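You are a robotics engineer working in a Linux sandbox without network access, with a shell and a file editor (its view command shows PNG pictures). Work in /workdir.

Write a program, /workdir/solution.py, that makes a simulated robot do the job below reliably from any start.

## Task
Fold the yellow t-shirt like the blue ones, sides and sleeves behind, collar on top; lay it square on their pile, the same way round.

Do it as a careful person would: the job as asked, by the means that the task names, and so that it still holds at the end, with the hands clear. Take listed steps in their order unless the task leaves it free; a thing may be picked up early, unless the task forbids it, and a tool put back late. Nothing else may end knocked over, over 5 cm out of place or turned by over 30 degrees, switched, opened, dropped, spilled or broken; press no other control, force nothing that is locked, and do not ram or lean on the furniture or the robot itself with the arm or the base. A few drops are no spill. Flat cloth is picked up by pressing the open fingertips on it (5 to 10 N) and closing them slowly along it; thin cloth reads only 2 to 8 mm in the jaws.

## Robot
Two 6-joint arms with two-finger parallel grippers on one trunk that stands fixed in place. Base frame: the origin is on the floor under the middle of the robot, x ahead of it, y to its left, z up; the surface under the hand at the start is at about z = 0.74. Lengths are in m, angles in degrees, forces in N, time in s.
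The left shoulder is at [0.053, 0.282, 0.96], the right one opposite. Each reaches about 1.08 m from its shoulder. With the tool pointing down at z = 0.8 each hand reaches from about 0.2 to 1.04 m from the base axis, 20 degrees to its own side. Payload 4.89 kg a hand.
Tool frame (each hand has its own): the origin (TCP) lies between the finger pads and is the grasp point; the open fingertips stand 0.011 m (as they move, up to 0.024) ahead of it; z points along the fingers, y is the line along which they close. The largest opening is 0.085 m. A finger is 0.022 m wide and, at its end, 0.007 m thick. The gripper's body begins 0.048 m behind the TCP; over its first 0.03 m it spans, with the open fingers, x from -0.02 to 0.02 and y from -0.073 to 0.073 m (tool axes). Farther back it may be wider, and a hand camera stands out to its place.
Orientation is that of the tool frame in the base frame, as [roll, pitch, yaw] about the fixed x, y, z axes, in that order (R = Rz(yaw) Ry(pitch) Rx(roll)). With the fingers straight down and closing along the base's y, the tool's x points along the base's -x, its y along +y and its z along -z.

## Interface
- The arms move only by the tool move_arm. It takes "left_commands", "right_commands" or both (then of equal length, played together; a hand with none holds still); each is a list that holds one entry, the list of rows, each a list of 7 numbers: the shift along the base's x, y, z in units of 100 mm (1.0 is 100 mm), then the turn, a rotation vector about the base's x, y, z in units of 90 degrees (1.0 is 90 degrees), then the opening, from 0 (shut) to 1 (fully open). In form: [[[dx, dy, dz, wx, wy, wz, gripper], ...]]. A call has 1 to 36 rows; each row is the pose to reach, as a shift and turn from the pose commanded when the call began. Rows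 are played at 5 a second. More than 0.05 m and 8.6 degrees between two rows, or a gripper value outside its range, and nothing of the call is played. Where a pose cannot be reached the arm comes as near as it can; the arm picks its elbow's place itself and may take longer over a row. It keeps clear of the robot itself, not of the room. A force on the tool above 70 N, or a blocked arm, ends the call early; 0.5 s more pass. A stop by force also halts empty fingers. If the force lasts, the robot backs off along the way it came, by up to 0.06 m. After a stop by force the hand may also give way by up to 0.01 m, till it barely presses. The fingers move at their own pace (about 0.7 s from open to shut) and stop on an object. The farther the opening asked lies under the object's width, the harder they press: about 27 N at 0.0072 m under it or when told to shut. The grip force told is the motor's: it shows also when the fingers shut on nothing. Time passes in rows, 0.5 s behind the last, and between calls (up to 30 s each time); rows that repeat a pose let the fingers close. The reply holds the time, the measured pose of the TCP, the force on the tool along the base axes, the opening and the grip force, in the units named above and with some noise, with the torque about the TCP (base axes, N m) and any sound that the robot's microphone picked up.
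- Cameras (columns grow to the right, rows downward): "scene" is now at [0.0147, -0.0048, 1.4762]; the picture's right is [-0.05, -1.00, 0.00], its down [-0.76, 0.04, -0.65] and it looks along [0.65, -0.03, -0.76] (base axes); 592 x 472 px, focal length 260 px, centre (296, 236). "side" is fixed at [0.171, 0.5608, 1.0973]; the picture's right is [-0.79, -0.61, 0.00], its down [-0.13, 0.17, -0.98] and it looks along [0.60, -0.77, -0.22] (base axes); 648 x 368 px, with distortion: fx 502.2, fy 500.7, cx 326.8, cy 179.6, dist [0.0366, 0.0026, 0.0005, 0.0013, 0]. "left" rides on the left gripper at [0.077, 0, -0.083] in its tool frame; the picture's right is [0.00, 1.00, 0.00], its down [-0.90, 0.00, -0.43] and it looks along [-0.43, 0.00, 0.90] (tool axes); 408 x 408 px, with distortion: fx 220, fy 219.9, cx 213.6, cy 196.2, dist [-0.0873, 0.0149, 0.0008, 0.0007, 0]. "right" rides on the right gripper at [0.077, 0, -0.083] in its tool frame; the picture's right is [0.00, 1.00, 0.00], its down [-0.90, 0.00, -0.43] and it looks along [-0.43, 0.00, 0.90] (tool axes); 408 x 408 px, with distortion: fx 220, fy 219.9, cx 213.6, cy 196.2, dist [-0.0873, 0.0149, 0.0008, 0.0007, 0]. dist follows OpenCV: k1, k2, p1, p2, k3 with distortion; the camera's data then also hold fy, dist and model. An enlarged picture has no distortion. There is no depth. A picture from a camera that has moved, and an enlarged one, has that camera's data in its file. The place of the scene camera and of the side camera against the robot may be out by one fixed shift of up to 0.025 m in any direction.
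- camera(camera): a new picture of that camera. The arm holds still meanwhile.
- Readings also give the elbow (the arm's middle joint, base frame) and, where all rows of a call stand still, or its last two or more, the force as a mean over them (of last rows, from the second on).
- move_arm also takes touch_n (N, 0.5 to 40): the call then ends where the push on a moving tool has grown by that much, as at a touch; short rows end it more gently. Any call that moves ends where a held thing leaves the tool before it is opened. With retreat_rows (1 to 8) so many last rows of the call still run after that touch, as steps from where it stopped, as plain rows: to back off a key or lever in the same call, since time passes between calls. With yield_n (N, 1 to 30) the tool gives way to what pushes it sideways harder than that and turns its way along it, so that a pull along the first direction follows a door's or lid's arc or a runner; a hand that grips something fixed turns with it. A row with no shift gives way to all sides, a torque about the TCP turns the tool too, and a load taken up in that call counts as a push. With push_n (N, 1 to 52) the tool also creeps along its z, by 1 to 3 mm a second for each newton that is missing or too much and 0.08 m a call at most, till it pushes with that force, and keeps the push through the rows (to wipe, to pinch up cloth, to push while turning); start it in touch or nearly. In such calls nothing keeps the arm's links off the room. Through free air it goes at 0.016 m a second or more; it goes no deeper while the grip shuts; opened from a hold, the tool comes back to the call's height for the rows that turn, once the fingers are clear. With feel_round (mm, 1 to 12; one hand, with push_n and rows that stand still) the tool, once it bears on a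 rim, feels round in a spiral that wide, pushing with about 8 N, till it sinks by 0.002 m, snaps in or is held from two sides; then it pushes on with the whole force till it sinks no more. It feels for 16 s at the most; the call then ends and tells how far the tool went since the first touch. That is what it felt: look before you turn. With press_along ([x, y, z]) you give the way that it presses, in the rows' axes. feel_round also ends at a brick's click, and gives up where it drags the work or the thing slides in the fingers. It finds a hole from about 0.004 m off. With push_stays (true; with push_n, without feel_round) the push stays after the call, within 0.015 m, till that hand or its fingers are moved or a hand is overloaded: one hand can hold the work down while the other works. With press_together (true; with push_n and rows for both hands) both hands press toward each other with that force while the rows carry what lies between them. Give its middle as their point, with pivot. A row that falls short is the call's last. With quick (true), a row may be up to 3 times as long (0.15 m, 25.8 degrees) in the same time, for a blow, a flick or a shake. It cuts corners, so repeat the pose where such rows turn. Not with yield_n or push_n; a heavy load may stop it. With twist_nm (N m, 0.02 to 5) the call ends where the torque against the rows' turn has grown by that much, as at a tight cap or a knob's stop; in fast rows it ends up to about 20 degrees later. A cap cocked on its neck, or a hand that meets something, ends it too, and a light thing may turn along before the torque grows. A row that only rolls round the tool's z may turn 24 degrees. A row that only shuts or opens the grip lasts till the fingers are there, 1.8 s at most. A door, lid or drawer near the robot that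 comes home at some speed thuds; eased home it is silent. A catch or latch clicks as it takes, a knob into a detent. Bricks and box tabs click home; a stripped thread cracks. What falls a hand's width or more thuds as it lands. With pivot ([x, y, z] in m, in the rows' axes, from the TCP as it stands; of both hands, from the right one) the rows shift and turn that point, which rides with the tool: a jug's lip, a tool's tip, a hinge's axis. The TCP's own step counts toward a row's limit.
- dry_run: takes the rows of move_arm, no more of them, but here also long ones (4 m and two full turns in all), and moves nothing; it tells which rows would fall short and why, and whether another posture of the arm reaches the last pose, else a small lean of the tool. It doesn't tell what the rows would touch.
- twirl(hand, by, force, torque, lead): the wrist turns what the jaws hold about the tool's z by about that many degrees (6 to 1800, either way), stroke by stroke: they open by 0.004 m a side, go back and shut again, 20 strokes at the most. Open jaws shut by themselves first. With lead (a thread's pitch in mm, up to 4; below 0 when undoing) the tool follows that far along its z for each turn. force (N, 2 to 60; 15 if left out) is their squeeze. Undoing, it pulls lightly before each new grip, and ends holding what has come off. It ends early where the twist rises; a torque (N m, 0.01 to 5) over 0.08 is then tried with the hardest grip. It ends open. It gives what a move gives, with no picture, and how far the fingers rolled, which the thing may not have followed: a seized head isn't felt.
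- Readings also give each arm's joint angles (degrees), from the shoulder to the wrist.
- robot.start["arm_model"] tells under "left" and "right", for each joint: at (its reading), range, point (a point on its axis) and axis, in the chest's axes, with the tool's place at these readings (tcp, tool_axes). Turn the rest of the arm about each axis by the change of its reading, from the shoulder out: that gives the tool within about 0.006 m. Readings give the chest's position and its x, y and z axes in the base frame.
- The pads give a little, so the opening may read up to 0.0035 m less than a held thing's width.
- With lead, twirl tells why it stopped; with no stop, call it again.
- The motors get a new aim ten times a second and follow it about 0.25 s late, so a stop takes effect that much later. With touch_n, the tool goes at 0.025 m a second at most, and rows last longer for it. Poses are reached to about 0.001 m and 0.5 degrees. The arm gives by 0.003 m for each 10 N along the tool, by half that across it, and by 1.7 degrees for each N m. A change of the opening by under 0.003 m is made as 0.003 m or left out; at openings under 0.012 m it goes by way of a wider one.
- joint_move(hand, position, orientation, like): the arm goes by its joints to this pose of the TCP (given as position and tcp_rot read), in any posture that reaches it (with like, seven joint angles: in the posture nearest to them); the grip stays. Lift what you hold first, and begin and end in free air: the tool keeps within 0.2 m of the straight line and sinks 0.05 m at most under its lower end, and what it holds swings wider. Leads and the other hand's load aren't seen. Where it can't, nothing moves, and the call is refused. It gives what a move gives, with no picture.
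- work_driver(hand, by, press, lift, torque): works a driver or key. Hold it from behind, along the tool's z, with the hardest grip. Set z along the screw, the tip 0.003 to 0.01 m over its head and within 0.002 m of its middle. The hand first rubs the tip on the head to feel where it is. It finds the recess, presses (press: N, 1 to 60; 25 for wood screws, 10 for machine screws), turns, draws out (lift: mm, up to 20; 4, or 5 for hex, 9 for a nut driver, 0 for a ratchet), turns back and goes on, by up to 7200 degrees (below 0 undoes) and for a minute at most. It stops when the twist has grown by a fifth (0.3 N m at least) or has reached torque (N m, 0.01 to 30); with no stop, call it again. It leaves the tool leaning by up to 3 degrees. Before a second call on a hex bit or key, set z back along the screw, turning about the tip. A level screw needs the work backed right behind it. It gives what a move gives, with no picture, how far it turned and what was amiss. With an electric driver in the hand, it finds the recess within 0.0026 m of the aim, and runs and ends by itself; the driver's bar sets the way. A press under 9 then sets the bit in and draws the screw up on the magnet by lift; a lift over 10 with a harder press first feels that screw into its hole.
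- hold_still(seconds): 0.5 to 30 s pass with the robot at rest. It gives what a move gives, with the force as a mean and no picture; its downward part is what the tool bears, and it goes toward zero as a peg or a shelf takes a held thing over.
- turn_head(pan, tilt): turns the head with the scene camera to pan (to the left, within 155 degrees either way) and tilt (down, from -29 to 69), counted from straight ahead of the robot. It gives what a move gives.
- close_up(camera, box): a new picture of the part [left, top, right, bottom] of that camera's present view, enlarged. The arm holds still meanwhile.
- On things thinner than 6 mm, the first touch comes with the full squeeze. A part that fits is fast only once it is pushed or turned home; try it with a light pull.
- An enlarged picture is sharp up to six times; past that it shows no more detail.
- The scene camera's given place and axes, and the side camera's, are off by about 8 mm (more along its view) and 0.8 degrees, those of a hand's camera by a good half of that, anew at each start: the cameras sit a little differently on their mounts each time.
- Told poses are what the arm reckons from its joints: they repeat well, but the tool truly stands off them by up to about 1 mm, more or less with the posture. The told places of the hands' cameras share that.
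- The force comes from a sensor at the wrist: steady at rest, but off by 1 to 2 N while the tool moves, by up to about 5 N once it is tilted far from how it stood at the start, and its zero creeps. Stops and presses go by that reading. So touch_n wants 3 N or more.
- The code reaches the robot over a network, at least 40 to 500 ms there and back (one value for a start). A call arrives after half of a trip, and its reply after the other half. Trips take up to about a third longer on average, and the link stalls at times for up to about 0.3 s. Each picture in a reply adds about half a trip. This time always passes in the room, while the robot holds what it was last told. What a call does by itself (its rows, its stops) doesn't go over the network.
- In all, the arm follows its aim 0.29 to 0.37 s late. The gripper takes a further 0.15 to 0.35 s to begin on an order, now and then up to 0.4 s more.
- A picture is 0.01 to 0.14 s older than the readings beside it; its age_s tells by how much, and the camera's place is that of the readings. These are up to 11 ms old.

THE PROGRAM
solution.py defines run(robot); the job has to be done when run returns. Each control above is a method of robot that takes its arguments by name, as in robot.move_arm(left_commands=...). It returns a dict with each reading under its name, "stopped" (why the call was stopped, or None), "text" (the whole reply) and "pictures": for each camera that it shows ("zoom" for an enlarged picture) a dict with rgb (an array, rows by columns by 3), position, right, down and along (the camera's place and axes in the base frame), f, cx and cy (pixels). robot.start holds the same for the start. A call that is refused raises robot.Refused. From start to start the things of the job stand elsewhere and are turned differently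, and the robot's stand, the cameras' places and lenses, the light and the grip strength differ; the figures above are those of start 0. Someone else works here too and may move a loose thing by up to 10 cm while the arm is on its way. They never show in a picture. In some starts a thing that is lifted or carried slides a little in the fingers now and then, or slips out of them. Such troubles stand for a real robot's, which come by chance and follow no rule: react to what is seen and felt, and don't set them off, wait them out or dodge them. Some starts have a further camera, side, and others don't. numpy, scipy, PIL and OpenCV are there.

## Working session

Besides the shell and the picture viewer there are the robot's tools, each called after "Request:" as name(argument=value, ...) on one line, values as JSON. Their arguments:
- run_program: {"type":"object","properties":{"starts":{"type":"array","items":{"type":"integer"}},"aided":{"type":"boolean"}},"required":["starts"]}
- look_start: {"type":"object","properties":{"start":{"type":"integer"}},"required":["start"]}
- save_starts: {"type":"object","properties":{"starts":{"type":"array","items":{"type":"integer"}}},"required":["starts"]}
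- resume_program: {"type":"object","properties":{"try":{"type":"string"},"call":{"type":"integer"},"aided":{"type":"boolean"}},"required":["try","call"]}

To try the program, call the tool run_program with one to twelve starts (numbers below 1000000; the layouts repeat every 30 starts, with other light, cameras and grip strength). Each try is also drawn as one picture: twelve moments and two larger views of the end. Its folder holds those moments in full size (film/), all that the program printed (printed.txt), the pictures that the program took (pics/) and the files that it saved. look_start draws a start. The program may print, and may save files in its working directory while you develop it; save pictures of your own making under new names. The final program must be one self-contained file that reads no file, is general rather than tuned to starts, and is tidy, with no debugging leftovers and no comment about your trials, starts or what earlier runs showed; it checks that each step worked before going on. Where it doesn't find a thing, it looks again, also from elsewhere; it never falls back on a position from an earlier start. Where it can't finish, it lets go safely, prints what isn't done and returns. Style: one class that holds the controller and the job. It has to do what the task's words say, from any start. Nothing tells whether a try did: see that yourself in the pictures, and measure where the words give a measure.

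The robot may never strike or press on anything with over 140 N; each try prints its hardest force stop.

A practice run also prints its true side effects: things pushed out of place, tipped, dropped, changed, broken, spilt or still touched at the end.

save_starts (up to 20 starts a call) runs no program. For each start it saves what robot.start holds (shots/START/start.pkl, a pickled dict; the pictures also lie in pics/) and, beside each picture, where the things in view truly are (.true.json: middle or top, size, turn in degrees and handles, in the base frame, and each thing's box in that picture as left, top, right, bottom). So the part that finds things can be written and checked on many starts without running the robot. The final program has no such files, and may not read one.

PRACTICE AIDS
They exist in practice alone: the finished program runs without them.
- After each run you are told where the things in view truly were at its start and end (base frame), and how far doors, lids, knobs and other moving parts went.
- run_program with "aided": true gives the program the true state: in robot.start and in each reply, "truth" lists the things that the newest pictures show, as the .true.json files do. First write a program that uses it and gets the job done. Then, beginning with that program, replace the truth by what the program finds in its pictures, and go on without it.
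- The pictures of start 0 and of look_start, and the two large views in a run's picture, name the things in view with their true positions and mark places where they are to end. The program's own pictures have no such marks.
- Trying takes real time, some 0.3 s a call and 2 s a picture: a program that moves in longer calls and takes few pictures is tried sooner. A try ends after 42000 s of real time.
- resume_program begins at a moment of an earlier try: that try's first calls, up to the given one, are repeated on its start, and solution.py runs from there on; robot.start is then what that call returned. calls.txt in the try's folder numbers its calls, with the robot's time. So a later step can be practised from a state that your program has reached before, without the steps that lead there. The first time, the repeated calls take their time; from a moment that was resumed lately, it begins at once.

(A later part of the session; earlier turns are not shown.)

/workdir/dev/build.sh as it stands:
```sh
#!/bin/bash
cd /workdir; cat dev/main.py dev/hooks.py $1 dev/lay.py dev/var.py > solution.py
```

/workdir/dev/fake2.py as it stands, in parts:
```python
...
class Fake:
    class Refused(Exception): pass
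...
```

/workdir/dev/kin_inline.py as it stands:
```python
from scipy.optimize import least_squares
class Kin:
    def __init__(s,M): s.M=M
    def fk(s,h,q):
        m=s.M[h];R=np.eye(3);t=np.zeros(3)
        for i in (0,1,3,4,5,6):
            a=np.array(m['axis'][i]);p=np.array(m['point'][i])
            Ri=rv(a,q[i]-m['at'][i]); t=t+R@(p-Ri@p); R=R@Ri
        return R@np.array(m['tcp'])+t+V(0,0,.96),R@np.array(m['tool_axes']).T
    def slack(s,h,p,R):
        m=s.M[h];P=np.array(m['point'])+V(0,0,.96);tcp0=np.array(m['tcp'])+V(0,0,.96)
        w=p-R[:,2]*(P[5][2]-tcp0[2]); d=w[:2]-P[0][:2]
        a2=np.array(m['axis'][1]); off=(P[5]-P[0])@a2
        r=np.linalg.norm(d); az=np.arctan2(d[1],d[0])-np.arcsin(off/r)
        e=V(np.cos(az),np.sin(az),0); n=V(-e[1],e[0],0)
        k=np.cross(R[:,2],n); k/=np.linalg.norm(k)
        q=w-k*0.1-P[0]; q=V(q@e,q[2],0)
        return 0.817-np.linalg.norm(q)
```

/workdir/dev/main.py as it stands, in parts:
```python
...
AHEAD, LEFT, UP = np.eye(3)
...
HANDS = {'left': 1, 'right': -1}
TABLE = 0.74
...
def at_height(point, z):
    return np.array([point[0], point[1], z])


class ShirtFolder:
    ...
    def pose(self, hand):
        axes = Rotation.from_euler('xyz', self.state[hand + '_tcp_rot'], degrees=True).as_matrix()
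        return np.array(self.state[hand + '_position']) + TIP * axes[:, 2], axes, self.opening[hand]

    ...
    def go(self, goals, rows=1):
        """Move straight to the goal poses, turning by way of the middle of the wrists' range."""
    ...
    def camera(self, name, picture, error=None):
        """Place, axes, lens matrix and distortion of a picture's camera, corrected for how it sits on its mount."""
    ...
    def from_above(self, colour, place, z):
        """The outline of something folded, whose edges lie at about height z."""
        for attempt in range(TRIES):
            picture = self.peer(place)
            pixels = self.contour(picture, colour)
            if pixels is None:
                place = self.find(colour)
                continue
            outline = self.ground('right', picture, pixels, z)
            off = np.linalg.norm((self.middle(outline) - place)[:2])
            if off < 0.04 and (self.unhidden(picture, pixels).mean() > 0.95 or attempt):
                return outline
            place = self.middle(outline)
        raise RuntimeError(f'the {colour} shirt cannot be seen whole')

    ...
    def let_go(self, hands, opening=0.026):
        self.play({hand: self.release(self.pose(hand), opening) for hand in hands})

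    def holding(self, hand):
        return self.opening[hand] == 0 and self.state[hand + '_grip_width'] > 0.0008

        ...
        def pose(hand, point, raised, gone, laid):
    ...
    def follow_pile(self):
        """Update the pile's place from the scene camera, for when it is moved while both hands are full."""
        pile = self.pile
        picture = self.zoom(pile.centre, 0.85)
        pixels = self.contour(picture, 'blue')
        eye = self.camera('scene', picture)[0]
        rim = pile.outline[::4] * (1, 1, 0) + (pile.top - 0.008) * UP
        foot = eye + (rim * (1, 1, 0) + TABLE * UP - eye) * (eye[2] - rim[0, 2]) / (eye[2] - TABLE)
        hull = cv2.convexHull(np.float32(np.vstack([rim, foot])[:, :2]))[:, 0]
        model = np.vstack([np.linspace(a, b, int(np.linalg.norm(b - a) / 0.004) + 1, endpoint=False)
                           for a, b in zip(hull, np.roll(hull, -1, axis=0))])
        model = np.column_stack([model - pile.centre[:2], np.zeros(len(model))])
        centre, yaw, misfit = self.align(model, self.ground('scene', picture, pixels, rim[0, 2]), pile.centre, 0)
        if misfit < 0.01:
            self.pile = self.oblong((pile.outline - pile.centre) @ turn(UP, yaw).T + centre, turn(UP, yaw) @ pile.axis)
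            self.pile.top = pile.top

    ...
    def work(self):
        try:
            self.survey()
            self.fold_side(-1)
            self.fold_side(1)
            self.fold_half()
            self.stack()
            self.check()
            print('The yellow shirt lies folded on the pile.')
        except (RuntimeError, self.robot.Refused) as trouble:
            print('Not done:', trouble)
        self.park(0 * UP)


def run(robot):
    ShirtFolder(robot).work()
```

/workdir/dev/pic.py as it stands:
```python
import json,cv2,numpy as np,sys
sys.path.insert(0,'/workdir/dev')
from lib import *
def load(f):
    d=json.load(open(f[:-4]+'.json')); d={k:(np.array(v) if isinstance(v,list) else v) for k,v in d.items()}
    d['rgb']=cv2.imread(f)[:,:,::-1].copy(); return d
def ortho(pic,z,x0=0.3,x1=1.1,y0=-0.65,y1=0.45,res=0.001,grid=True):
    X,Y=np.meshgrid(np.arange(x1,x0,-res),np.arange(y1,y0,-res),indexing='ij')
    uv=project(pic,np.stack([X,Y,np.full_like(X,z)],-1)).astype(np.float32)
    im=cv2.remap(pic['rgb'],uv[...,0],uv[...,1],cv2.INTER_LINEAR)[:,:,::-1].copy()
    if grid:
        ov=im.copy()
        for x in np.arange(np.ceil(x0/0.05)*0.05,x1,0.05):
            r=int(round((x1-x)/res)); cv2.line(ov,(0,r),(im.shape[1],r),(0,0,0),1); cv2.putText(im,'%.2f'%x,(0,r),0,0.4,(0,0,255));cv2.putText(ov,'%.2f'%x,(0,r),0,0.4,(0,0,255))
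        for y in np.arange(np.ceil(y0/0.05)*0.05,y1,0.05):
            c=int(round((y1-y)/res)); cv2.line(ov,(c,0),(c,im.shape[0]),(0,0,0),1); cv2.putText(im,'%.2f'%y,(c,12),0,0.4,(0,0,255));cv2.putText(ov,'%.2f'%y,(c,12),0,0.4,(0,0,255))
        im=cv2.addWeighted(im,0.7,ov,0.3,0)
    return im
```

View /workdir/dev/m.png

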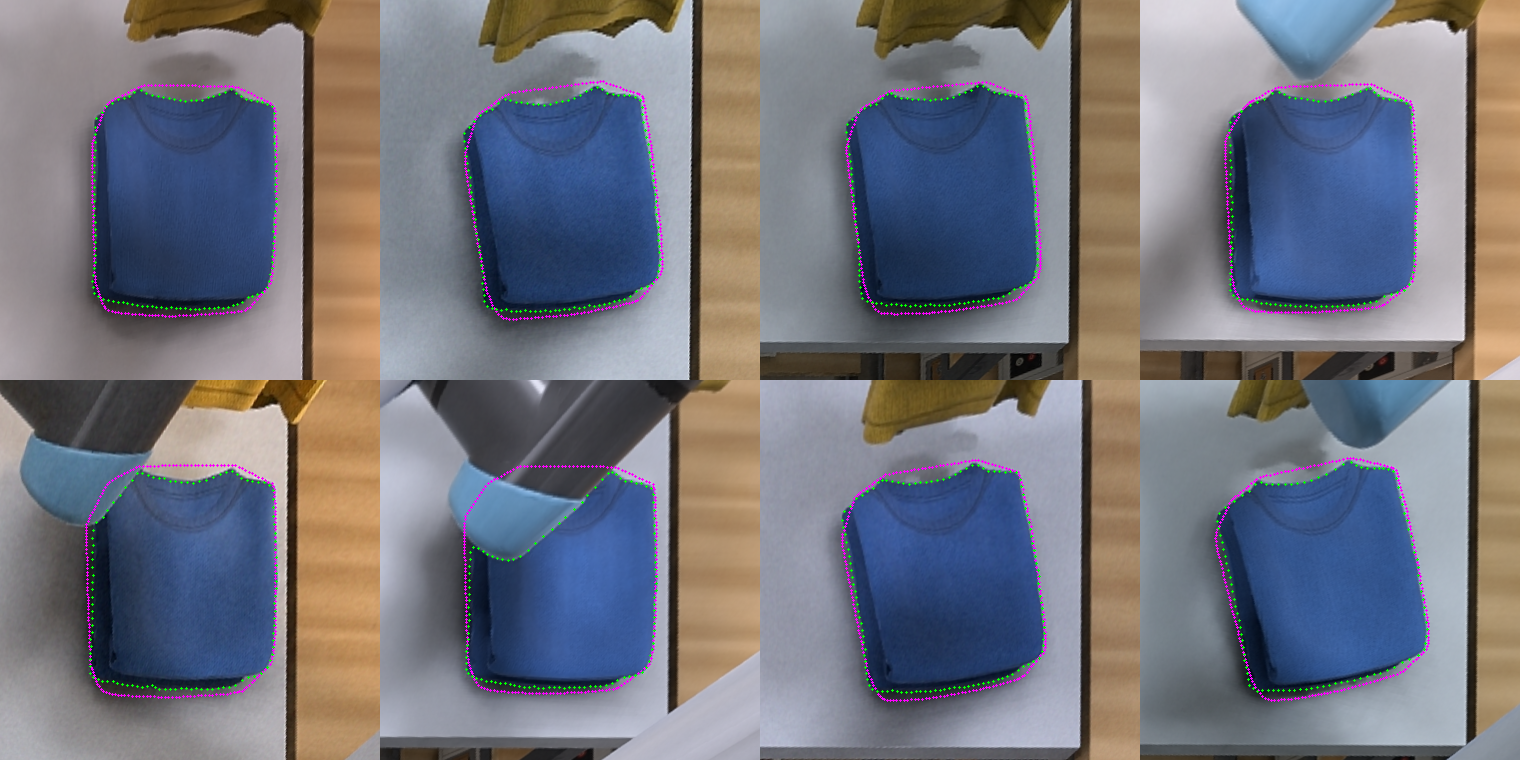

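```bash
cd /workdir && cp dev/main.py dev/main_019.py && python - <<'EOF'
p='dev/main.py'; s=open(p).read()
def rep(a,b):
    global s
    assert s.count(a)==1,(s.count(a),a); s=s.replace(a,b)
rep('''        eye = self.camera('scene', picture)[0]
        rim = pile.outline[::4] * (1, 1, 0) + (pile.top - 0.008) * UP
        foot = eye + (rim * (1, 1, 0) + TABLE * UP - eye) * (eye[2] - rim[0, 2]) / (eye[2] - TABLE)
''','''        if pixels is None:
            return
        eye = self.camera('scene', picture)[0]
        rim, foot = (pile.outline[::4] * (1, 1, 0) + z * UP for z in (pile.top - 0.008, TABLE + 0.008))
        foot = eye + (foot - eye) * (eye[2] - rim[0, 2]) / (eye[2] - foot[0, 2])
''')
rep('''            print('Not done:', trouble)
''','''            print('Not done:', trouble)
            held = {hand: self.pose(hand) for hand in HANDS if self.holding(hand)}
            if held:
                self.go({hand: (at_height(tip, min(tip[2], self.pile.top + 0.04)), axes, 0)
                         for hand, (tip, axes, _) in held.items()})
                self.let_go(held)
''')
open(p,'w').write(s)
EOF
awk 'length>120{print FILENAME": "FNR}' dev/main.py; cp dev/main.py solution.py
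python dev/fake2.py 30 41 52 57 2>&1 | tail -8
echo "-- pile moved while carrying"; EV="{('pile',4):(0.05,0.04,8)}" python dev/fake2.py 30 52 2>&1 | tail -4
echo "-- shirt moved"; EV="{('shirt',0):(0.04,0.06,8)}" python dev/fake2.py 39 2>&1 | tail -2
cat > /tmp/t8.py <<'EOF'
import sys;sys.path[:0]=['/workdir','/workdir/dev']
import solution,fake2
class R(fake2.Fake):
    def close_up(s,**k):
        if s.held and min(s.tip(h)[2] for h in s.held)>0.95: raise s.Refused('test')
        return super().close_up(**k)
    def drop(s,rel): print('let go at',[v[-1].round(3) for v in rel.values()]) if s.pinches==4 else super().drop(rel)
solution.run(R(30))
EOF
echo "-- refusal in mid air"; python /tmp/t8.py
grep -nE "open\(|imwrite|np\.save|truth|print|import " solution.py; grep -n '#' solution.py; sed -n '/    def carry(self/,/the job/p;/def follow_pile/,$p' solution.py
```

```text
The yellow shirt lies folded on the pile.
30 rows 476 calls 52 pics 26 dry 4 t 153 cpu 7 [-0.126 -0.098] [0.118 0.096]
The yellow shirt lies folded on the pile.
41 rows 479 calls 52 pics 26 dry 4 t 153 cpu 7 [-0.125 -0.097] [0.118 0.098]
The yellow shirt lies folded on the pile.
52 rows 474 calls 52 pics 26 dry 4 t 152 cpu 8 [-0.125 -0.098] [0.118 0.097]
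The yellow shirt lies folded on the pile.
57 rows 480 calls 52 pics 26 dry 4 t 154 cpu 8 [-0.127 -0.097] [0.117 0.098]
-- pile moved while carrying
The yellow shirt lies folded on the pile.
30 rows 481 calls 53 pics 27 dry 4 t 155 cpu 9 [-0.129 -0.096] [0.116 0.099]
The yellow shirt lies folded on the pile.
52 rows 479 calls 53 pics 27 dry 4 t 154 cpu 9 [-0.128 -0.097] [0.116 0.098]
-- shirt moved
The yellow shirt lies folded on the pile.
39 rows 512 calls 57 pics 28 dry 5 t 165 cpu 9 [-0.126 -0.097] [0.117 0.096]
-- refusal in mid air
Not done: test
let go at [array([ 0.749, -0.323,  0.822]), array([ 0.748, -0.465,  0.822])]
6:from itertools import permutations, product
7:from types import SimpleNamespace
9:import cv2
10:import numpy as np
11:from scipy.optimize import least_squares
12:from scipy.spatial import cKDTree
13:from scipy.spatial.distance import cdist
14:from scipy.spatial.transform import Rotation
738:            print('The yellow shirt lies folded on the pile.')
740:            print('Not done:', trouble)
17:DOWN = np.diag([-1.0, 1.0, -1.0])   # tool axes with the fingers down and the camera toward the robot
20:TIP = 0.024                         # shut fingertips ahead of the TCP
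22:ROLL = 168                          # how far a wrist may roll either way
50:    SLEEVE_ALLOWANCE = 0.004        # a fold's loop takes up cloth, so its hinge lies this far outside its edge
52:    CUFF = 0.55                     # where the cuff is pinched, from its lower to its upper corner
53:    SIDE_TILT = 30                  # how far the tools tip over with a side, so that its edge lands flat
54:    PIVOT = 0.02                    # the packet is swung about a point this far from its middle toward the collar
55:    TURN_LAG = 3                    # the cloth stays this far behind the hand that swings it
56:    LEAN = 7                        # each wrist leans outward by this much when both hold the packet
57:    HANG_PITCH = 40                 # how far the tools point ahead while the packet hangs
58:    AIM = (0.005, 0.008)            # the collar is hung this far beyond the pile's far edge and left of its middle
59:    OVERRUN = 0.005                 # the fold is drawn this far beyond the near edge, as it rolls back when let go
71:        self.brink = None           # the least x at which cloth was seen to lie, so there is table up to it
73:    # ---------------------------------------------------------------- moving
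160:    # ---------------------------------------------------------------- seeing
394:    # ---------------------------------------------------------------- handling cloth
488:    # ---------------------------------------------------------------- the job
647:        # Each key holds the point between the hands and how far the lifting, the way over and the laying have got.
    def carry(self, grips, paths):
        """Follow the paths with the cloth in hand; tell whether it got to their ends.

        After a slip or a stop, what is still held is drawn out flat again. A fold is finished instead if it is over
        its top, or if going back would hang it over the table's edge.
        """
        if self.play(paths) and all(map(self.holding, paths)):
            return True
        held = list(filter(self.holding, paths))
        if not held:
            return False
        ahead, _, heights = np.transpose([tip - TABLE * UP for tip, _, _ in paths[held[0]]])
        now = self.progress(paths)
        back = [now, *np.flatnonzero(heights[:now] > 0.02)[::-1]]
        finish = heights[-1] < 0.05 and (now >= heights.argmax() or ahead[back[-1]] < self.brink)
        rows = range(now, len(heights)) if finish else back
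        for row, pull in zip(rows, np.linspace(0, 0 if finish else 0.03, len(rows))):
            shifts = {hand: pull * out + 0.05 * UP * (hand not in held) for hand, (_, out) in grips.items()}
            self.go({hand: (path[row][0] + shifts[hand], *path[row][1:]) for hand, path in paths.items()})
        return finish

    # ---------------------------------------------------------------- the job
    def follow_pile(self):
        """Update the pile's place from the scene camera, for when it is moved while both hands are full."""
        pile = self.pile
        picture = self.zoom(pile.centre, 0.85)
        pixels = self.contour(picture, 'blue')
        if pixels is None:
            return
        eye = self.camera('scene', picture)[0]
        rim, foot = (pile.outline[::4] * (1, 1, 0) + z * UP for z in (pile.top - 0.008, TABLE + 0.008))
        foot = eye + (foot - eye) * (eye[2] - rim[0, 2]) / (eye[2] - foot[0, 2])
        hull = cv2.convexHull(np.float32(np.vstack([rim, foot])[:, :2]))[:, 0]
        model = np.vstack([np.linspace(a, b, int(np.linalg.norm(b - a) / 0.004) + 1, endpoint=False)
                           for a, b in zip(hull, np.roll(hull, -1, axis=0))])
        model = np.column_stack([model - pile.centre[:2], np.zeros(len(model))])
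        centre, yaw, misfit = self.align(model, self.ground('scene', picture, pixels, rim[0, 2]), pile.centre, 0)
        if misfit < 0.01:
            self.pile = self.oblong((pile.outline - pile.centre) @ turn(UP, yaw).T + centre, turn(UP, yaw) @ pile.axis)
            self.pile.top = pile.top

    def stack(self):
        """Carry the packet over to the pile and lay it there, collar up."""
        for _ in range(TRIES):
            self.measure_pile(self.pile.centre, self.pile.top)
            self.turn_packet()
            packet, grips = self.packet, self.carry_grips()
            if max(abs(packet.width - self.pile.width), packet.span - packet.width) > 0.025:
                raise RuntimeError('the folded shirt has lost its shape')

            def whole(starts, *way):
                there, down = self.carry_paths(grips, starts, *way)
                return {hand: there[hand] + down[hand] for hand in grips}

            ways = sorted(product(self.HANG_PITCH + np.array([0, 15, 30, -15]), range(0, 45, 5), (40, 33, 26, 19)),
                          key=lambda way: way[1] + abs(way[0] - self.HANG_PITCH) / 4 - way[2] / 2)
            way = self.choose(grips, whole, ways)
            if self.pinch(grips, packet.outline, 0.045):
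                starts = {hand: self.pose(hand)[0] for hand in grips}
                there, down = self.carry_paths(grips, starts, *way)
                if self.carry(grips, there):
                    if self.moved('blue', self.pile.outline, self.pile.top):
                        self.follow_pile()
                        down = self.carry_paths(grips, starts, *way)[1]
                        self.go({hand: path[0] for hand, path in down.items()}, 6)
                    if not self.play(down):
                        row = self.progress(down)
                        self.go({hand: path[row] for hand, path in down.items()})
                        self.play({hand: path[row:] for hand, path in down.items()})
                    return self.let_go(grips, 0.034)
                self.let_go(grips)
            self.measure_packet(packet.centre, packet.axis)
        raise RuntimeError('the folded shirt could not be picked up')

    def check(self):
        """Compare the shirt on top with the pile under it."""
        pile = self.pile
        shirt = self.oblong(self.from_above('yellow', pile.centre, pile.top + 0.015), pile.axis)
        off = max(np.max(shirt.outline @ out) - np.max(pile.outline @ out) for out in
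                  (pile.axis, -pile.axis, pile.across, -pile.across))
        size = max(abs(shirt.length - pile.length), abs(shirt.width - pile.width))
        if max(off, size) > 0.025:
            raise RuntimeError(f'the shirt lies on the pile, but {max(off, size):.3f} m off its edges or size')

    def work(self):
        try:
            self.survey()
            self.fold_side(-1)
            self.fold_side(1)
            self.fold_half()
            self.stack()
            self.check()
            print('The yellow shirt lies folded on the pile.')
        except (RuntimeError, self.robot.Refused) as trouble:
            print('Not done:', trouble)
            held = {hand: self.pose(hand) for hand in HANDS if self.holding(hand)}
            if held:
                self.go({hand: (at_height(tip, min(tip[2], self.pile.top + 0.04)), axes, 0)
                         for hand, (tip, axes, _) in held.items()})
                self.let_go(held)
        self.park(0 * UP)


def run(robot):
    ShirtFolder(robot).work()
```

Request:
run_program(starts=[9003,17104,26406,39908,51220,77712,123464,246829,390021,555563,741027,963058], aided=false)

```text
start 9003: the program ran to its end; ended at 181 s after 101 calls; force stops 0; side effects: none; picture: runs/020_start9003/film.png
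truly, at the start (base frame, m): yellow t-shirt middle [0.696, 0.1, 0.742], its own corners (two of the hem, then the upper outer ends) [[0.485, -0.092, 0.742], [0.447, 0.239, 0.742], [0.782, 0.363, 0.743], [0.839, -0.138, 0.743]], the middle of its top edge [0.898, 0.123, 0.742], 100% lying open; folded blue t-shirt middle [0.591, -0.302, 0.771], turned -90.0 degrees; folded blue t-shirt middle [0.601, -0.299, 0.75], turned -93.0 degrees
truly, at the end (base frame, m): yellow t-shirt middle [0.581, -0.301, 0.796], its own corners (two of the hem, then the upper outer ends) [[0.647, -0.267, 0.803], [0.664, -0.347, 0.785], [0.616, -0.266, 0.789], [0.601, -0.314, 0.793]], the middle of its top edge [0.699, -0.304, 0.783], 27% lying open; folded blue t-shirt middle [0.591, -0.302, 0.771], turned -90.0 degrees; folded blue t-shirt middle [0.601, -0.299, 0.75], turned -93.0 degrees
truly, parts that move: door lever turns from 0 (shut) to 40 (open) degrees: -0 at the start, -0 to -0 on the way, -0 at the end
The yellow shirt lies folded on the pile.

start 17104: the program ran to its end; ended at 178 s after 101 calls; force stops 0; side effects: none; picture: runs/020_start17104/film.png
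truly, at the start (base frame, m): yellow t-shirt middle [0.709, -0.081, 0.742], its own corners (two of the hem, then the upper outer ends) [[0.48, -0.251, 0.742], [0.475, 0.082, 0.742], [0.82, 0.173, 0.743], [0.827, -0.331, 0.743]], the middle of its top edge [0.912, -0.078, 0.742], 100% lying open; folded blue t-shirt middle [0.552, -0.51, 0.771], turned -90.0 degrees; folded blue t-shirt middle [0.563, -0.507, 0.75], turned -92.0 degrees
truly, at the end (base frame, m): yellow t-shirt middle [0.549, -0.51, 0.794], its own corners (two of the hem, then the upper outer ends) [[0.637, -0.457, 0.786], [0.638, -0.561, 0.786], [0.597, -0.466, 0.791], [0.592, -0.553, 0.796]], the middle of its top edge [0.668, -0.507, 0.782], 29% lying open; folded blue t-shirt middle [0.552, -0.51, 0.771], turned -90.0 degrees; folded blue t-shirt middle [0.563, -0.507, 0.75], turned -92.0 degrees
truly, parts that move: door lever turns from 0 (shut) to 40 (open) degrees: -0 at the start, -0 to -0 on the way, -0 at the end
The yellow shirt lies folded on the pile.

start 26406: the program ran to its end; ended at 194 s after 98 calls; force stops 0; side effects: none; picture: runs/020_start26406/film.png
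truly, at the start (base frame, m): yellow t-shirt middle [0.717, 0.106, 0.742], its own corners (two of the hem, then the upper outer ends) [[0.5, -0.08, 0.742], [0.472, 0.252, 0.742], [0.81, 0.367, 0.743], [0.853, -0.136, 0.743]], the middle of its top edge [0.919, 0.122, 0.742], 100% lying open; folded blue t-shirt middle [0.612, -0.283, 0.771], turned -80.0 degrees; folded blue t-shirt middle [0.623, -0.271, 0.75], turned -83.0 degrees
truly, at the end (base frame, m): yellow t-shirt middle [0.606, -0.28, 0.794], its own corners (two of the hem, then the upper outer ends) [[0.682, -0.221, 0.788], [0.701, -0.316, 0.788], [0.634, -0.231, 0.79], [0.652, -0.312, 0.804]], the middle of its top edge [0.723, -0.259, 0.783], 29% lying open; folded blue t-shirt middle [0.612, -0.283, 0.771], turned -80.0 degrees; folded blue t-shirt middle [0.623, -0.271, 0.75], turned -83.0 degrees
The yellow shirt lies folded on the pile.

start 39908: the program ran to its end; ended at 173 s after 100 calls; force stops 0; side effects: none; picture: runs/020_start39908/film.png
truly, at the start (base frame, m): yellow t-shirt middle [0.655, -0.044, 0.742], its own corners (two of the hem, then the upper outer ends) [[0.426, -0.214, 0.742], [0.421, 0.119, 0.742], [0.766, 0.21, 0.743], [0.774, -0.294, 0.743]], the middle of its top edge [0.858, -0.04, 0.742], 100% lying open; folded blue t-shirt middle [0.579, -0.456, 0.771], turned -87.0 degrees; folded blue t-shirt middle [0.59, -0.45, 0.75], turned -90.0 degrees
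truly, at the end (base frame, m): yellow t-shirt middle [0.572, -0.455, 0.794], its own corners (two of the hem, then the upper outer ends) [[0.649, -0.402, 0.789], [0.66, -0.493, 0.785], [0.61, -0.422, 0.787], [0.609, -0.474, 0.791]], the middle of its top edge [0.691, -0.452, 0.783], 30% lying open; folded blue t-shirt middle [0.579, -0.456, 0.771], turned -87.0 degrees; folded blue t-shirt middle [0.59, -0.45, 0.75], turned -90.0 degrees
truly, parts that move: door lever turns from 0 (shut) to 40 (open) degrees: -0 at the start, -0 to -0 on the way, -0 at the end
The yellow shirt lies folded on the pile.

start 51220: the program ran to its end; ended at 191 s after 98 calls; force stops 0; side effects: none; picture: runs/020_start51220/film.png
truly, at the start (base frame, m): yellow t-shirt middle [0.637, -0.103, 0.742], its own corners (two of the hem, then the upper outer ends) [[0.426, -0.295, 0.742], [0.388, 0.035, 0.742], [0.722, 0.161, 0.743], [0.78, -0.341, 0.743]], the middle of its top edge [0.839, -0.08, 0.742], 100% lying open; folded blue t-shirt middle [0.547, -0.491, 0.771], turned -83.0 degrees; folded blue t-shirt middle [0.558, -0.482, 0.75], turned -85.0 degrees
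truly, at the end (base frame, m): yellow t-shirt middle [0.538, -0.492, 0.796], its own corners (two of the hem, then the upper outer ends) [[0.614, -0.437, 0.792], [0.627, -0.522, 0.789], [0.574, -0.436, 0.799], [0.592, -0.547, 0.804]], the middle of its top edge [0.661, -0.484, 0.783], 28% lying open; folded blue t-shirt middle [0.547, -0.491, 0.771], turned -83.0 degrees; folded blue t-shirt middle [0.558, -0.482, 0.75], turned -85.0 degrees
The yellow shirt lies folded on the pile.

start 77712: the program ran to its end; ended at 179 s after 99 calls; force stops 0; side effects: none; picture: runs/020_start77712/film.png
truly, at the start (base frame, m): yellow t-shirt middle [0.643, -0.012, 0.742], its own corners (two of the hem, then the upper outer ends) [[0.409, -0.174, 0.742], [0.415, 0.159, 0.742], [0.762, 0.238, 0.743], [0.754, -0.266, 0.743]], the middle of its top edge [0.846, -0.015, 0.742], 100% lying open; folded blue t-shirt middle [0.628, -0.397, 0.771], turned -95.0 degrees; folded blue t-shirt middle [0.638, -0.399, 0.75], turned -98.0 degrees; door lever middle [1.022, 0.512, 1.021], turned to -0.0 degrees (shut 0.0, open 40.0)
truly, at the end (base frame, m): yellow t-shirt middle [0.623, -0.398, 0.793], its own corners (two of the hem, then the upper outer ends) [[0.718, -0.356, 0.786], [0.704, -0.445, 0.787], [0.662, -0.386, 0.786], [0.669, -0.438, 0.797]], the middle of its top edge [0.742, -0.416, 0.783], 29% lying open; folded blue t-shirt middle [0.628, -0.397, 0.771], turned -95.0 degrees; folded blue t-shirt middle [0.638, -0.399, 0.75], turned -98.0 degrees
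truly, parts that move: door lever turns from 0 (shut) to 40 (open) degrees: -0 at the start, -0 to -0 on the way, -0 at the end
The yellow shirt lies folded on the pile.

start 123464: the program ran to its end; ended at 172 s after 98 calls; force stops 0; side effects: none; picture: runs/020_start123464/film.png
truly, at the start (base frame, m): yellow t-shirt middle [0.652, -0.005, 0.742], its own corners (two of the hem, then the upper outer ends) [[0.416, -0.165, 0.742], [0.425, 0.168, 0.742], [0.774, 0.244, 0.743], [0.76, -0.261, 0.743]], the middle of its top edge [0.855, -0.011, 0.742], 100% lying open; folded blue t-shirt middle [0.563, -0.36, 0.771], turned -89.0 degrees; folded blue t-shirt middle [0.573, -0.356, 0.75], turned -91.0 degrees
truly, at the end (base frame, m): yellow t-shirt middle [0.553, -0.359, 0.794], its own corners (two of the hem, then the upper outer ends) [[0.63, -0.314, 0.791], [0.634, -0.413, 0.786], [0.595, -0.305, 0.793], [0.606, -0.409, 0.8]], the middle of its top edge [0.673, -0.359, 0.783], 29% lying open; folded blue t-shirt middle [0.563, -0.36, 0.771], turned -89.0 degrees; folded blue t-shirt middle [0.573, -0.356, 0.75], turned -91.0 degrees
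The yellow shirt lies folded on the pile.

start 246829: the program ran to its end; ended at 188 s after 99 calls; force stops 0; side effects: none; picture: runs/020_start246829/film.png
truly, at the start (base frame, m): yellow t-shirt middle [0.601, -0.068, 0.742], its own corners (two of the hem, then the upper outer ends) [[0.38, -0.248, 0.742], [0.36, 0.084, 0.742], [0.7, 0.191, 0.743], [0.731, -0.312, 0.743]], the middle of its top edge [0.804, -0.055, 0.742], 100% lying open; folded blue t-shirt middle [0.646, -0.466, 0.771], turned -90.0 degrees; folded blue t-shirt middle [0.656, -0.463, 0.75], turned -92.0 degrees
truly, at the end (base frame, m): yellow t-shirt middle [0.638, -0.463, 0.794], its own corners (two of the hem, then the upper outer ends) [[0.733, -0.416, 0.79], [0.728, -0.507, 0.787], [0.687, -0.413, 0.793], [0.686, -0.51, 0.801]], the middle of its top edge [0.755, -0.459, 0.783], 28% lying open; folded blue t-shirt middle [0.645, -0.466, 0.771], turned -90.0 degrees; folded blue t-shirt middle [0.656, -0.463, 0.75], turned -92.0 degrees
The yellow shirt lies folded on the pile.

start 390021: the program ran to its end; ended at 188 s after 96 calls; force stops 0; side effects: none; picture: runs/020_start390021/film.png
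truly, at the start (base frame, m): yellow t-shirt middle [0.688, -0.047, 0.742], its own corners (two of the hem, then the upper outer ends) [[0.457, -0.214, 0.742], [0.456, 0.119, 0.742], [0.802, 0.206, 0.743], [0.803, -0.299, 0.743]], the middle of its top edge [0.891, -0.047, 0.742], 100% lying open; folded blue t-shirt middle [0.562, -0.422, 0.771], turned -77.0 degrees; folded blue t-shirt middle [0.573, -0.41, 0.75], turned -80.0 degrees; door lever middle [1.022, 0.461, 1.021], turned to -0.0 degrees (shut 0.0, open 40.0)
truly, at the end (base frame, m): yellow t-shirt middle [0.551, -0.426, 0.795], its own corners (two of the hem, then the upper outer ends) [[0.619, -0.377, 0.796], [0.643, -0.462, 0.785], [0.582, -0.407, 0.786], [0.604, -0.476, 0.799]], the middle of its top edge [0.67, -0.402, 0.783], 28% lying open; folded blue t-shirt middle [0.562, -0.422, 0.771], turned -77.0 degrees; folded blue t-shirt middle [0.573, -0.41, 0.75], turned -80.0 degrees
truly, parts that move: door lever turns from 0 (shut) to 40 (open) degrees: -0 at the start, -0 to -0 on the way, -0 at the end
The yellow shirt lies folded on the pile.

start 555563: the program ran to its end; ended at 201 s after 99 calls; force stops 0; side effects: none; picture: runs/020_start555563/film.png
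truly, at the start (base frame, m): yellow t-shirt middle [0.695, -0.105, 0.742], its own corners (two of the hem, then the upper outer ends) [[0.465, -0.273, 0.742], [0.462, 0.06, 0.742], [0.808, 0.148, 0.743], [0.812, -0.356, 0.743]], the middle of its top edge [0.898, -0.103, 0.742], 100% lying open; folded blue t-shirt middle [0.56, -0.492, 0.771], turned -83.0 degrees; folded blue t-shirt middle [0.572, -0.482, 0.75], turned -85.0 degrees
truly, at the end (base frame, m): yellow t-shirt middle [0.553, -0.493, 0.794], its own corners (two of the hem, then the upper outer ends) [[0.633, -0.436, 0.786], [0.64, -0.529, 0.787], [0.592, -0.442, 0.79], [0.6, -0.554, 0.801]], the middle of its top edge [0.678, -0.492, 0.782], 30% lying open; folded blue t-shirt middle [0.56, -0.492, 0.771], turned -83.0 degrees; folded blue t-shirt middle [0.572, -0.482, 0.75], turned -85.0 degrees
truly, parts that move: door lever turns from 0 (shut) to 40 (open) degrees: -0 at the start, -0 to -0 on the way, -0 at the end
The yellow shirt lies folded on the pile.

start 741027: the program ran to its end; ended at 165 s after 100 calls; force stops 0; side effects: none; picture: runs/020_start741027/film.png
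truly, at the start (base frame, m): yellow t-shirt middle [0.693, 0.089, 0.742], its own corners (two of the hem, then the upper outer ends) [[0.468, -0.086, 0.742], [0.455, 0.247, 0.742], [0.798, 0.346, 0.743], [0.817, -0.158, 0.743]], the middle of its top edge [0.896, 0.097, 0.742], 100% lying open; folded blue t-shirt middle [0.674, -0.304, 0.771], turned -92.0 degrees; folded blue t-shirt middle [0.684, -0.302, 0.75], turned -94.0 degrees
truly, at the end (base frame, m): yellow t-shirt middle [0.668, -0.304, 0.794], its own corners (two of the hem, then the upper outer ends) [[0.748, -0.254, 0.787], [0.751, -0.364, 0.784], [0.715, -0.253, 0.791], [0.724, -0.352, 0.802]], the middle of its top edge [0.79, -0.321, 0.783], 29% lying open; folded blue t-shirt middle [0.674, -0.304, 0.771], turned -92.0 degrees; folded blue t-shirt middle [0.684, -0.302, 0.75], turned -94.0 degrees
truly, parts that move: door lever turns from 0 (shut) to 40 (open) degrees: -0 at the start, -0 to -0 on the way, -0 at the end
The yellow shirt lies folded on the pile.

start 963058: the program ran to its end; ended at 169 s after 97 calls; force stops 0; side effects: none; picture: runs/020_start963058/film.png
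truly, at the start (base frame, m): yellow t-shirt middle [0.671, -0.104, 0.742], its own corners (two of the hem, then the upper outer ends) [[0.421, -0.24, 0.742], [0.462, 0.091, 0.742], [0.816, 0.132, 0.743], [0.753, -0.368, 0.743]], the middle of its top edge [0.872, -0.129, 0.742], 100% lying open; folded blue t-shirt middle [0.497, -0.484, 0.771], turned -96.0 degrees; folded blue t-shirt middle [0.507, -0.487, 0.75], turned -99.0 degrees; door lever middle [0.972, 0.412, 1.021], turned to -0.0 degrees (shut 0.0, open 40.0)
truly, at the end (base frame, m): yellow t-shirt middle [0.486, -0.483, 0.794], its own corners (two of the hem, then the upper outer ends) [[0.564, -0.461, 0.799], [0.564, -0.526, 0.787], [0.535, -0.465, 0.786], [0.523, -0.547, 0.801]], the middle of its top edge [0.608, -0.501, 0.783], 28% lying open; folded blue t-shirt middle [0.497, -0.484, 0.771], turned -96.0 degrees; folded blue t-shirt middle [0.507, -0.487, 0.75], turned -99.0 degrees
truly, parts that move: door lever turns from 0 (shut) to 40 (open) degrees: -0 at the start, -0 to -0 on the way, -0 at the end
The yellow shirt lies folded on the pile.
```

```bash
cd /workdir && cmp solution.py dev/main.py && cmp solution.py runs/020_start9003/solution.py && cp dev/main.py dev/main_020.py && python dev/ev5.py 020 && cp dev/m.png dev/m1.png && python - <<'EOF'
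import glob,cv2,numpy as np
ims=[]
for d in sorted(glob.glob('/workdir/runs/020_start*'),key=lambda d:int(d.split('start')[-1])):
    a=cv2.imread(sorted(glob.glob(d+'/film/*.png'))[-1]); h,w=a.shape[:2]
    a=cv2.resize(a[int(.2*h):int(.65*h),int(.45*w):int(.9*w)],(390,311),interpolation=cv2.INTER_CUBIC)
    cv2.putText(a,d.split('start')[-1],(3,14),0,0.5,(0,0,255),1); ims.append(a)
    c=open(d+'/calls.txt').read(); print(d.split('start')[-1],'close_ups',c.count('close_up'),'cameras',c.count(' camera'),end=' | ')
cv2.imwrite('/workdir/dev/m2.png',np.vstack([np.hstack(ims[i:i+4]) for i in range(0,12,4)]))
EOF
```

```text
   9003 dL +11 dW -1 dspan +4 | beyond pile: far +7 left +0 near +6 right +3 | turn -1.0 | span-W 8
  17104 dL +12 dW +5 dspan +13 | beyond pile: far +12 left +5 near -0 right +8 | turn +0.1 | span-W 10
  26406 dL +11 dW +6 dspan +9 | beyond pile: far +9 left +10 near -0 right +1 | turn +2.0 | span-W 8
  39908 dL +12 dW +9 dspan +16 | beyond pile: far +10 left +6 near +2 right +10 | turn -0.9 | span-W 12
  51220 dL +17 dW -1 dspan +7 | beyond pile: far +15 left +2 near +5 right +6 | turn -2.2 | span-W 11
  77712 dL +15 dW +8 dspan +18 | beyond pile: far +13 left +5 near +2 right +13 | turn -0.7 | span-W 13
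 123464 dL +15 dW +3 dspan +12 | beyond pile: far +10 left +5 near +5 right +7 | turn -0.2 | span-W 12
 246829 dL +10 dW +0 dspan +11 | beyond pile: far +7 left +9 near +2 right +2 | turn +1.9 | span-W 14
 390021 dL +17 dW -8 dspan +3 | beyond pile: far +9 left -2 near +8 right +6 | turn -2.4 | span-W 15
 555563 dL +15 dW +7 dspan +17 | beyond pile: far +19 left +7 near +6 right +14 | turn -7.1 | span-W 14
 741027 dL +17 dW +5 dspan +14 | beyond pile: far +17 left +2 near +2 right +11 | turn -3.2 | span-W 13
 963058 dL +17 dW -4 dspan +3 | beyond pile: far +13 left -4 near +7 right +7 | turn -3.0 | span-W 11
9003 close_ups 12 cameras 15 | 17104 close_ups 12 cameras 15 | 26406 close_ups 12 cameras 15 | 39908 close_ups 12 cameras 14 | 51220 close_ups 12 cameras 14 | 77712 close_ups 12 cameras 14 | 123464 close_ups 12 cameras 14 | 246829 close_ups 12 cameras 14 | 390021 close_ups 12 cameras 14 | 555563 close_ups 12 cameras 14 | 741027 close_ups 12 cameras 15 | 963058 close_ups 12 cameras 14 | 
```

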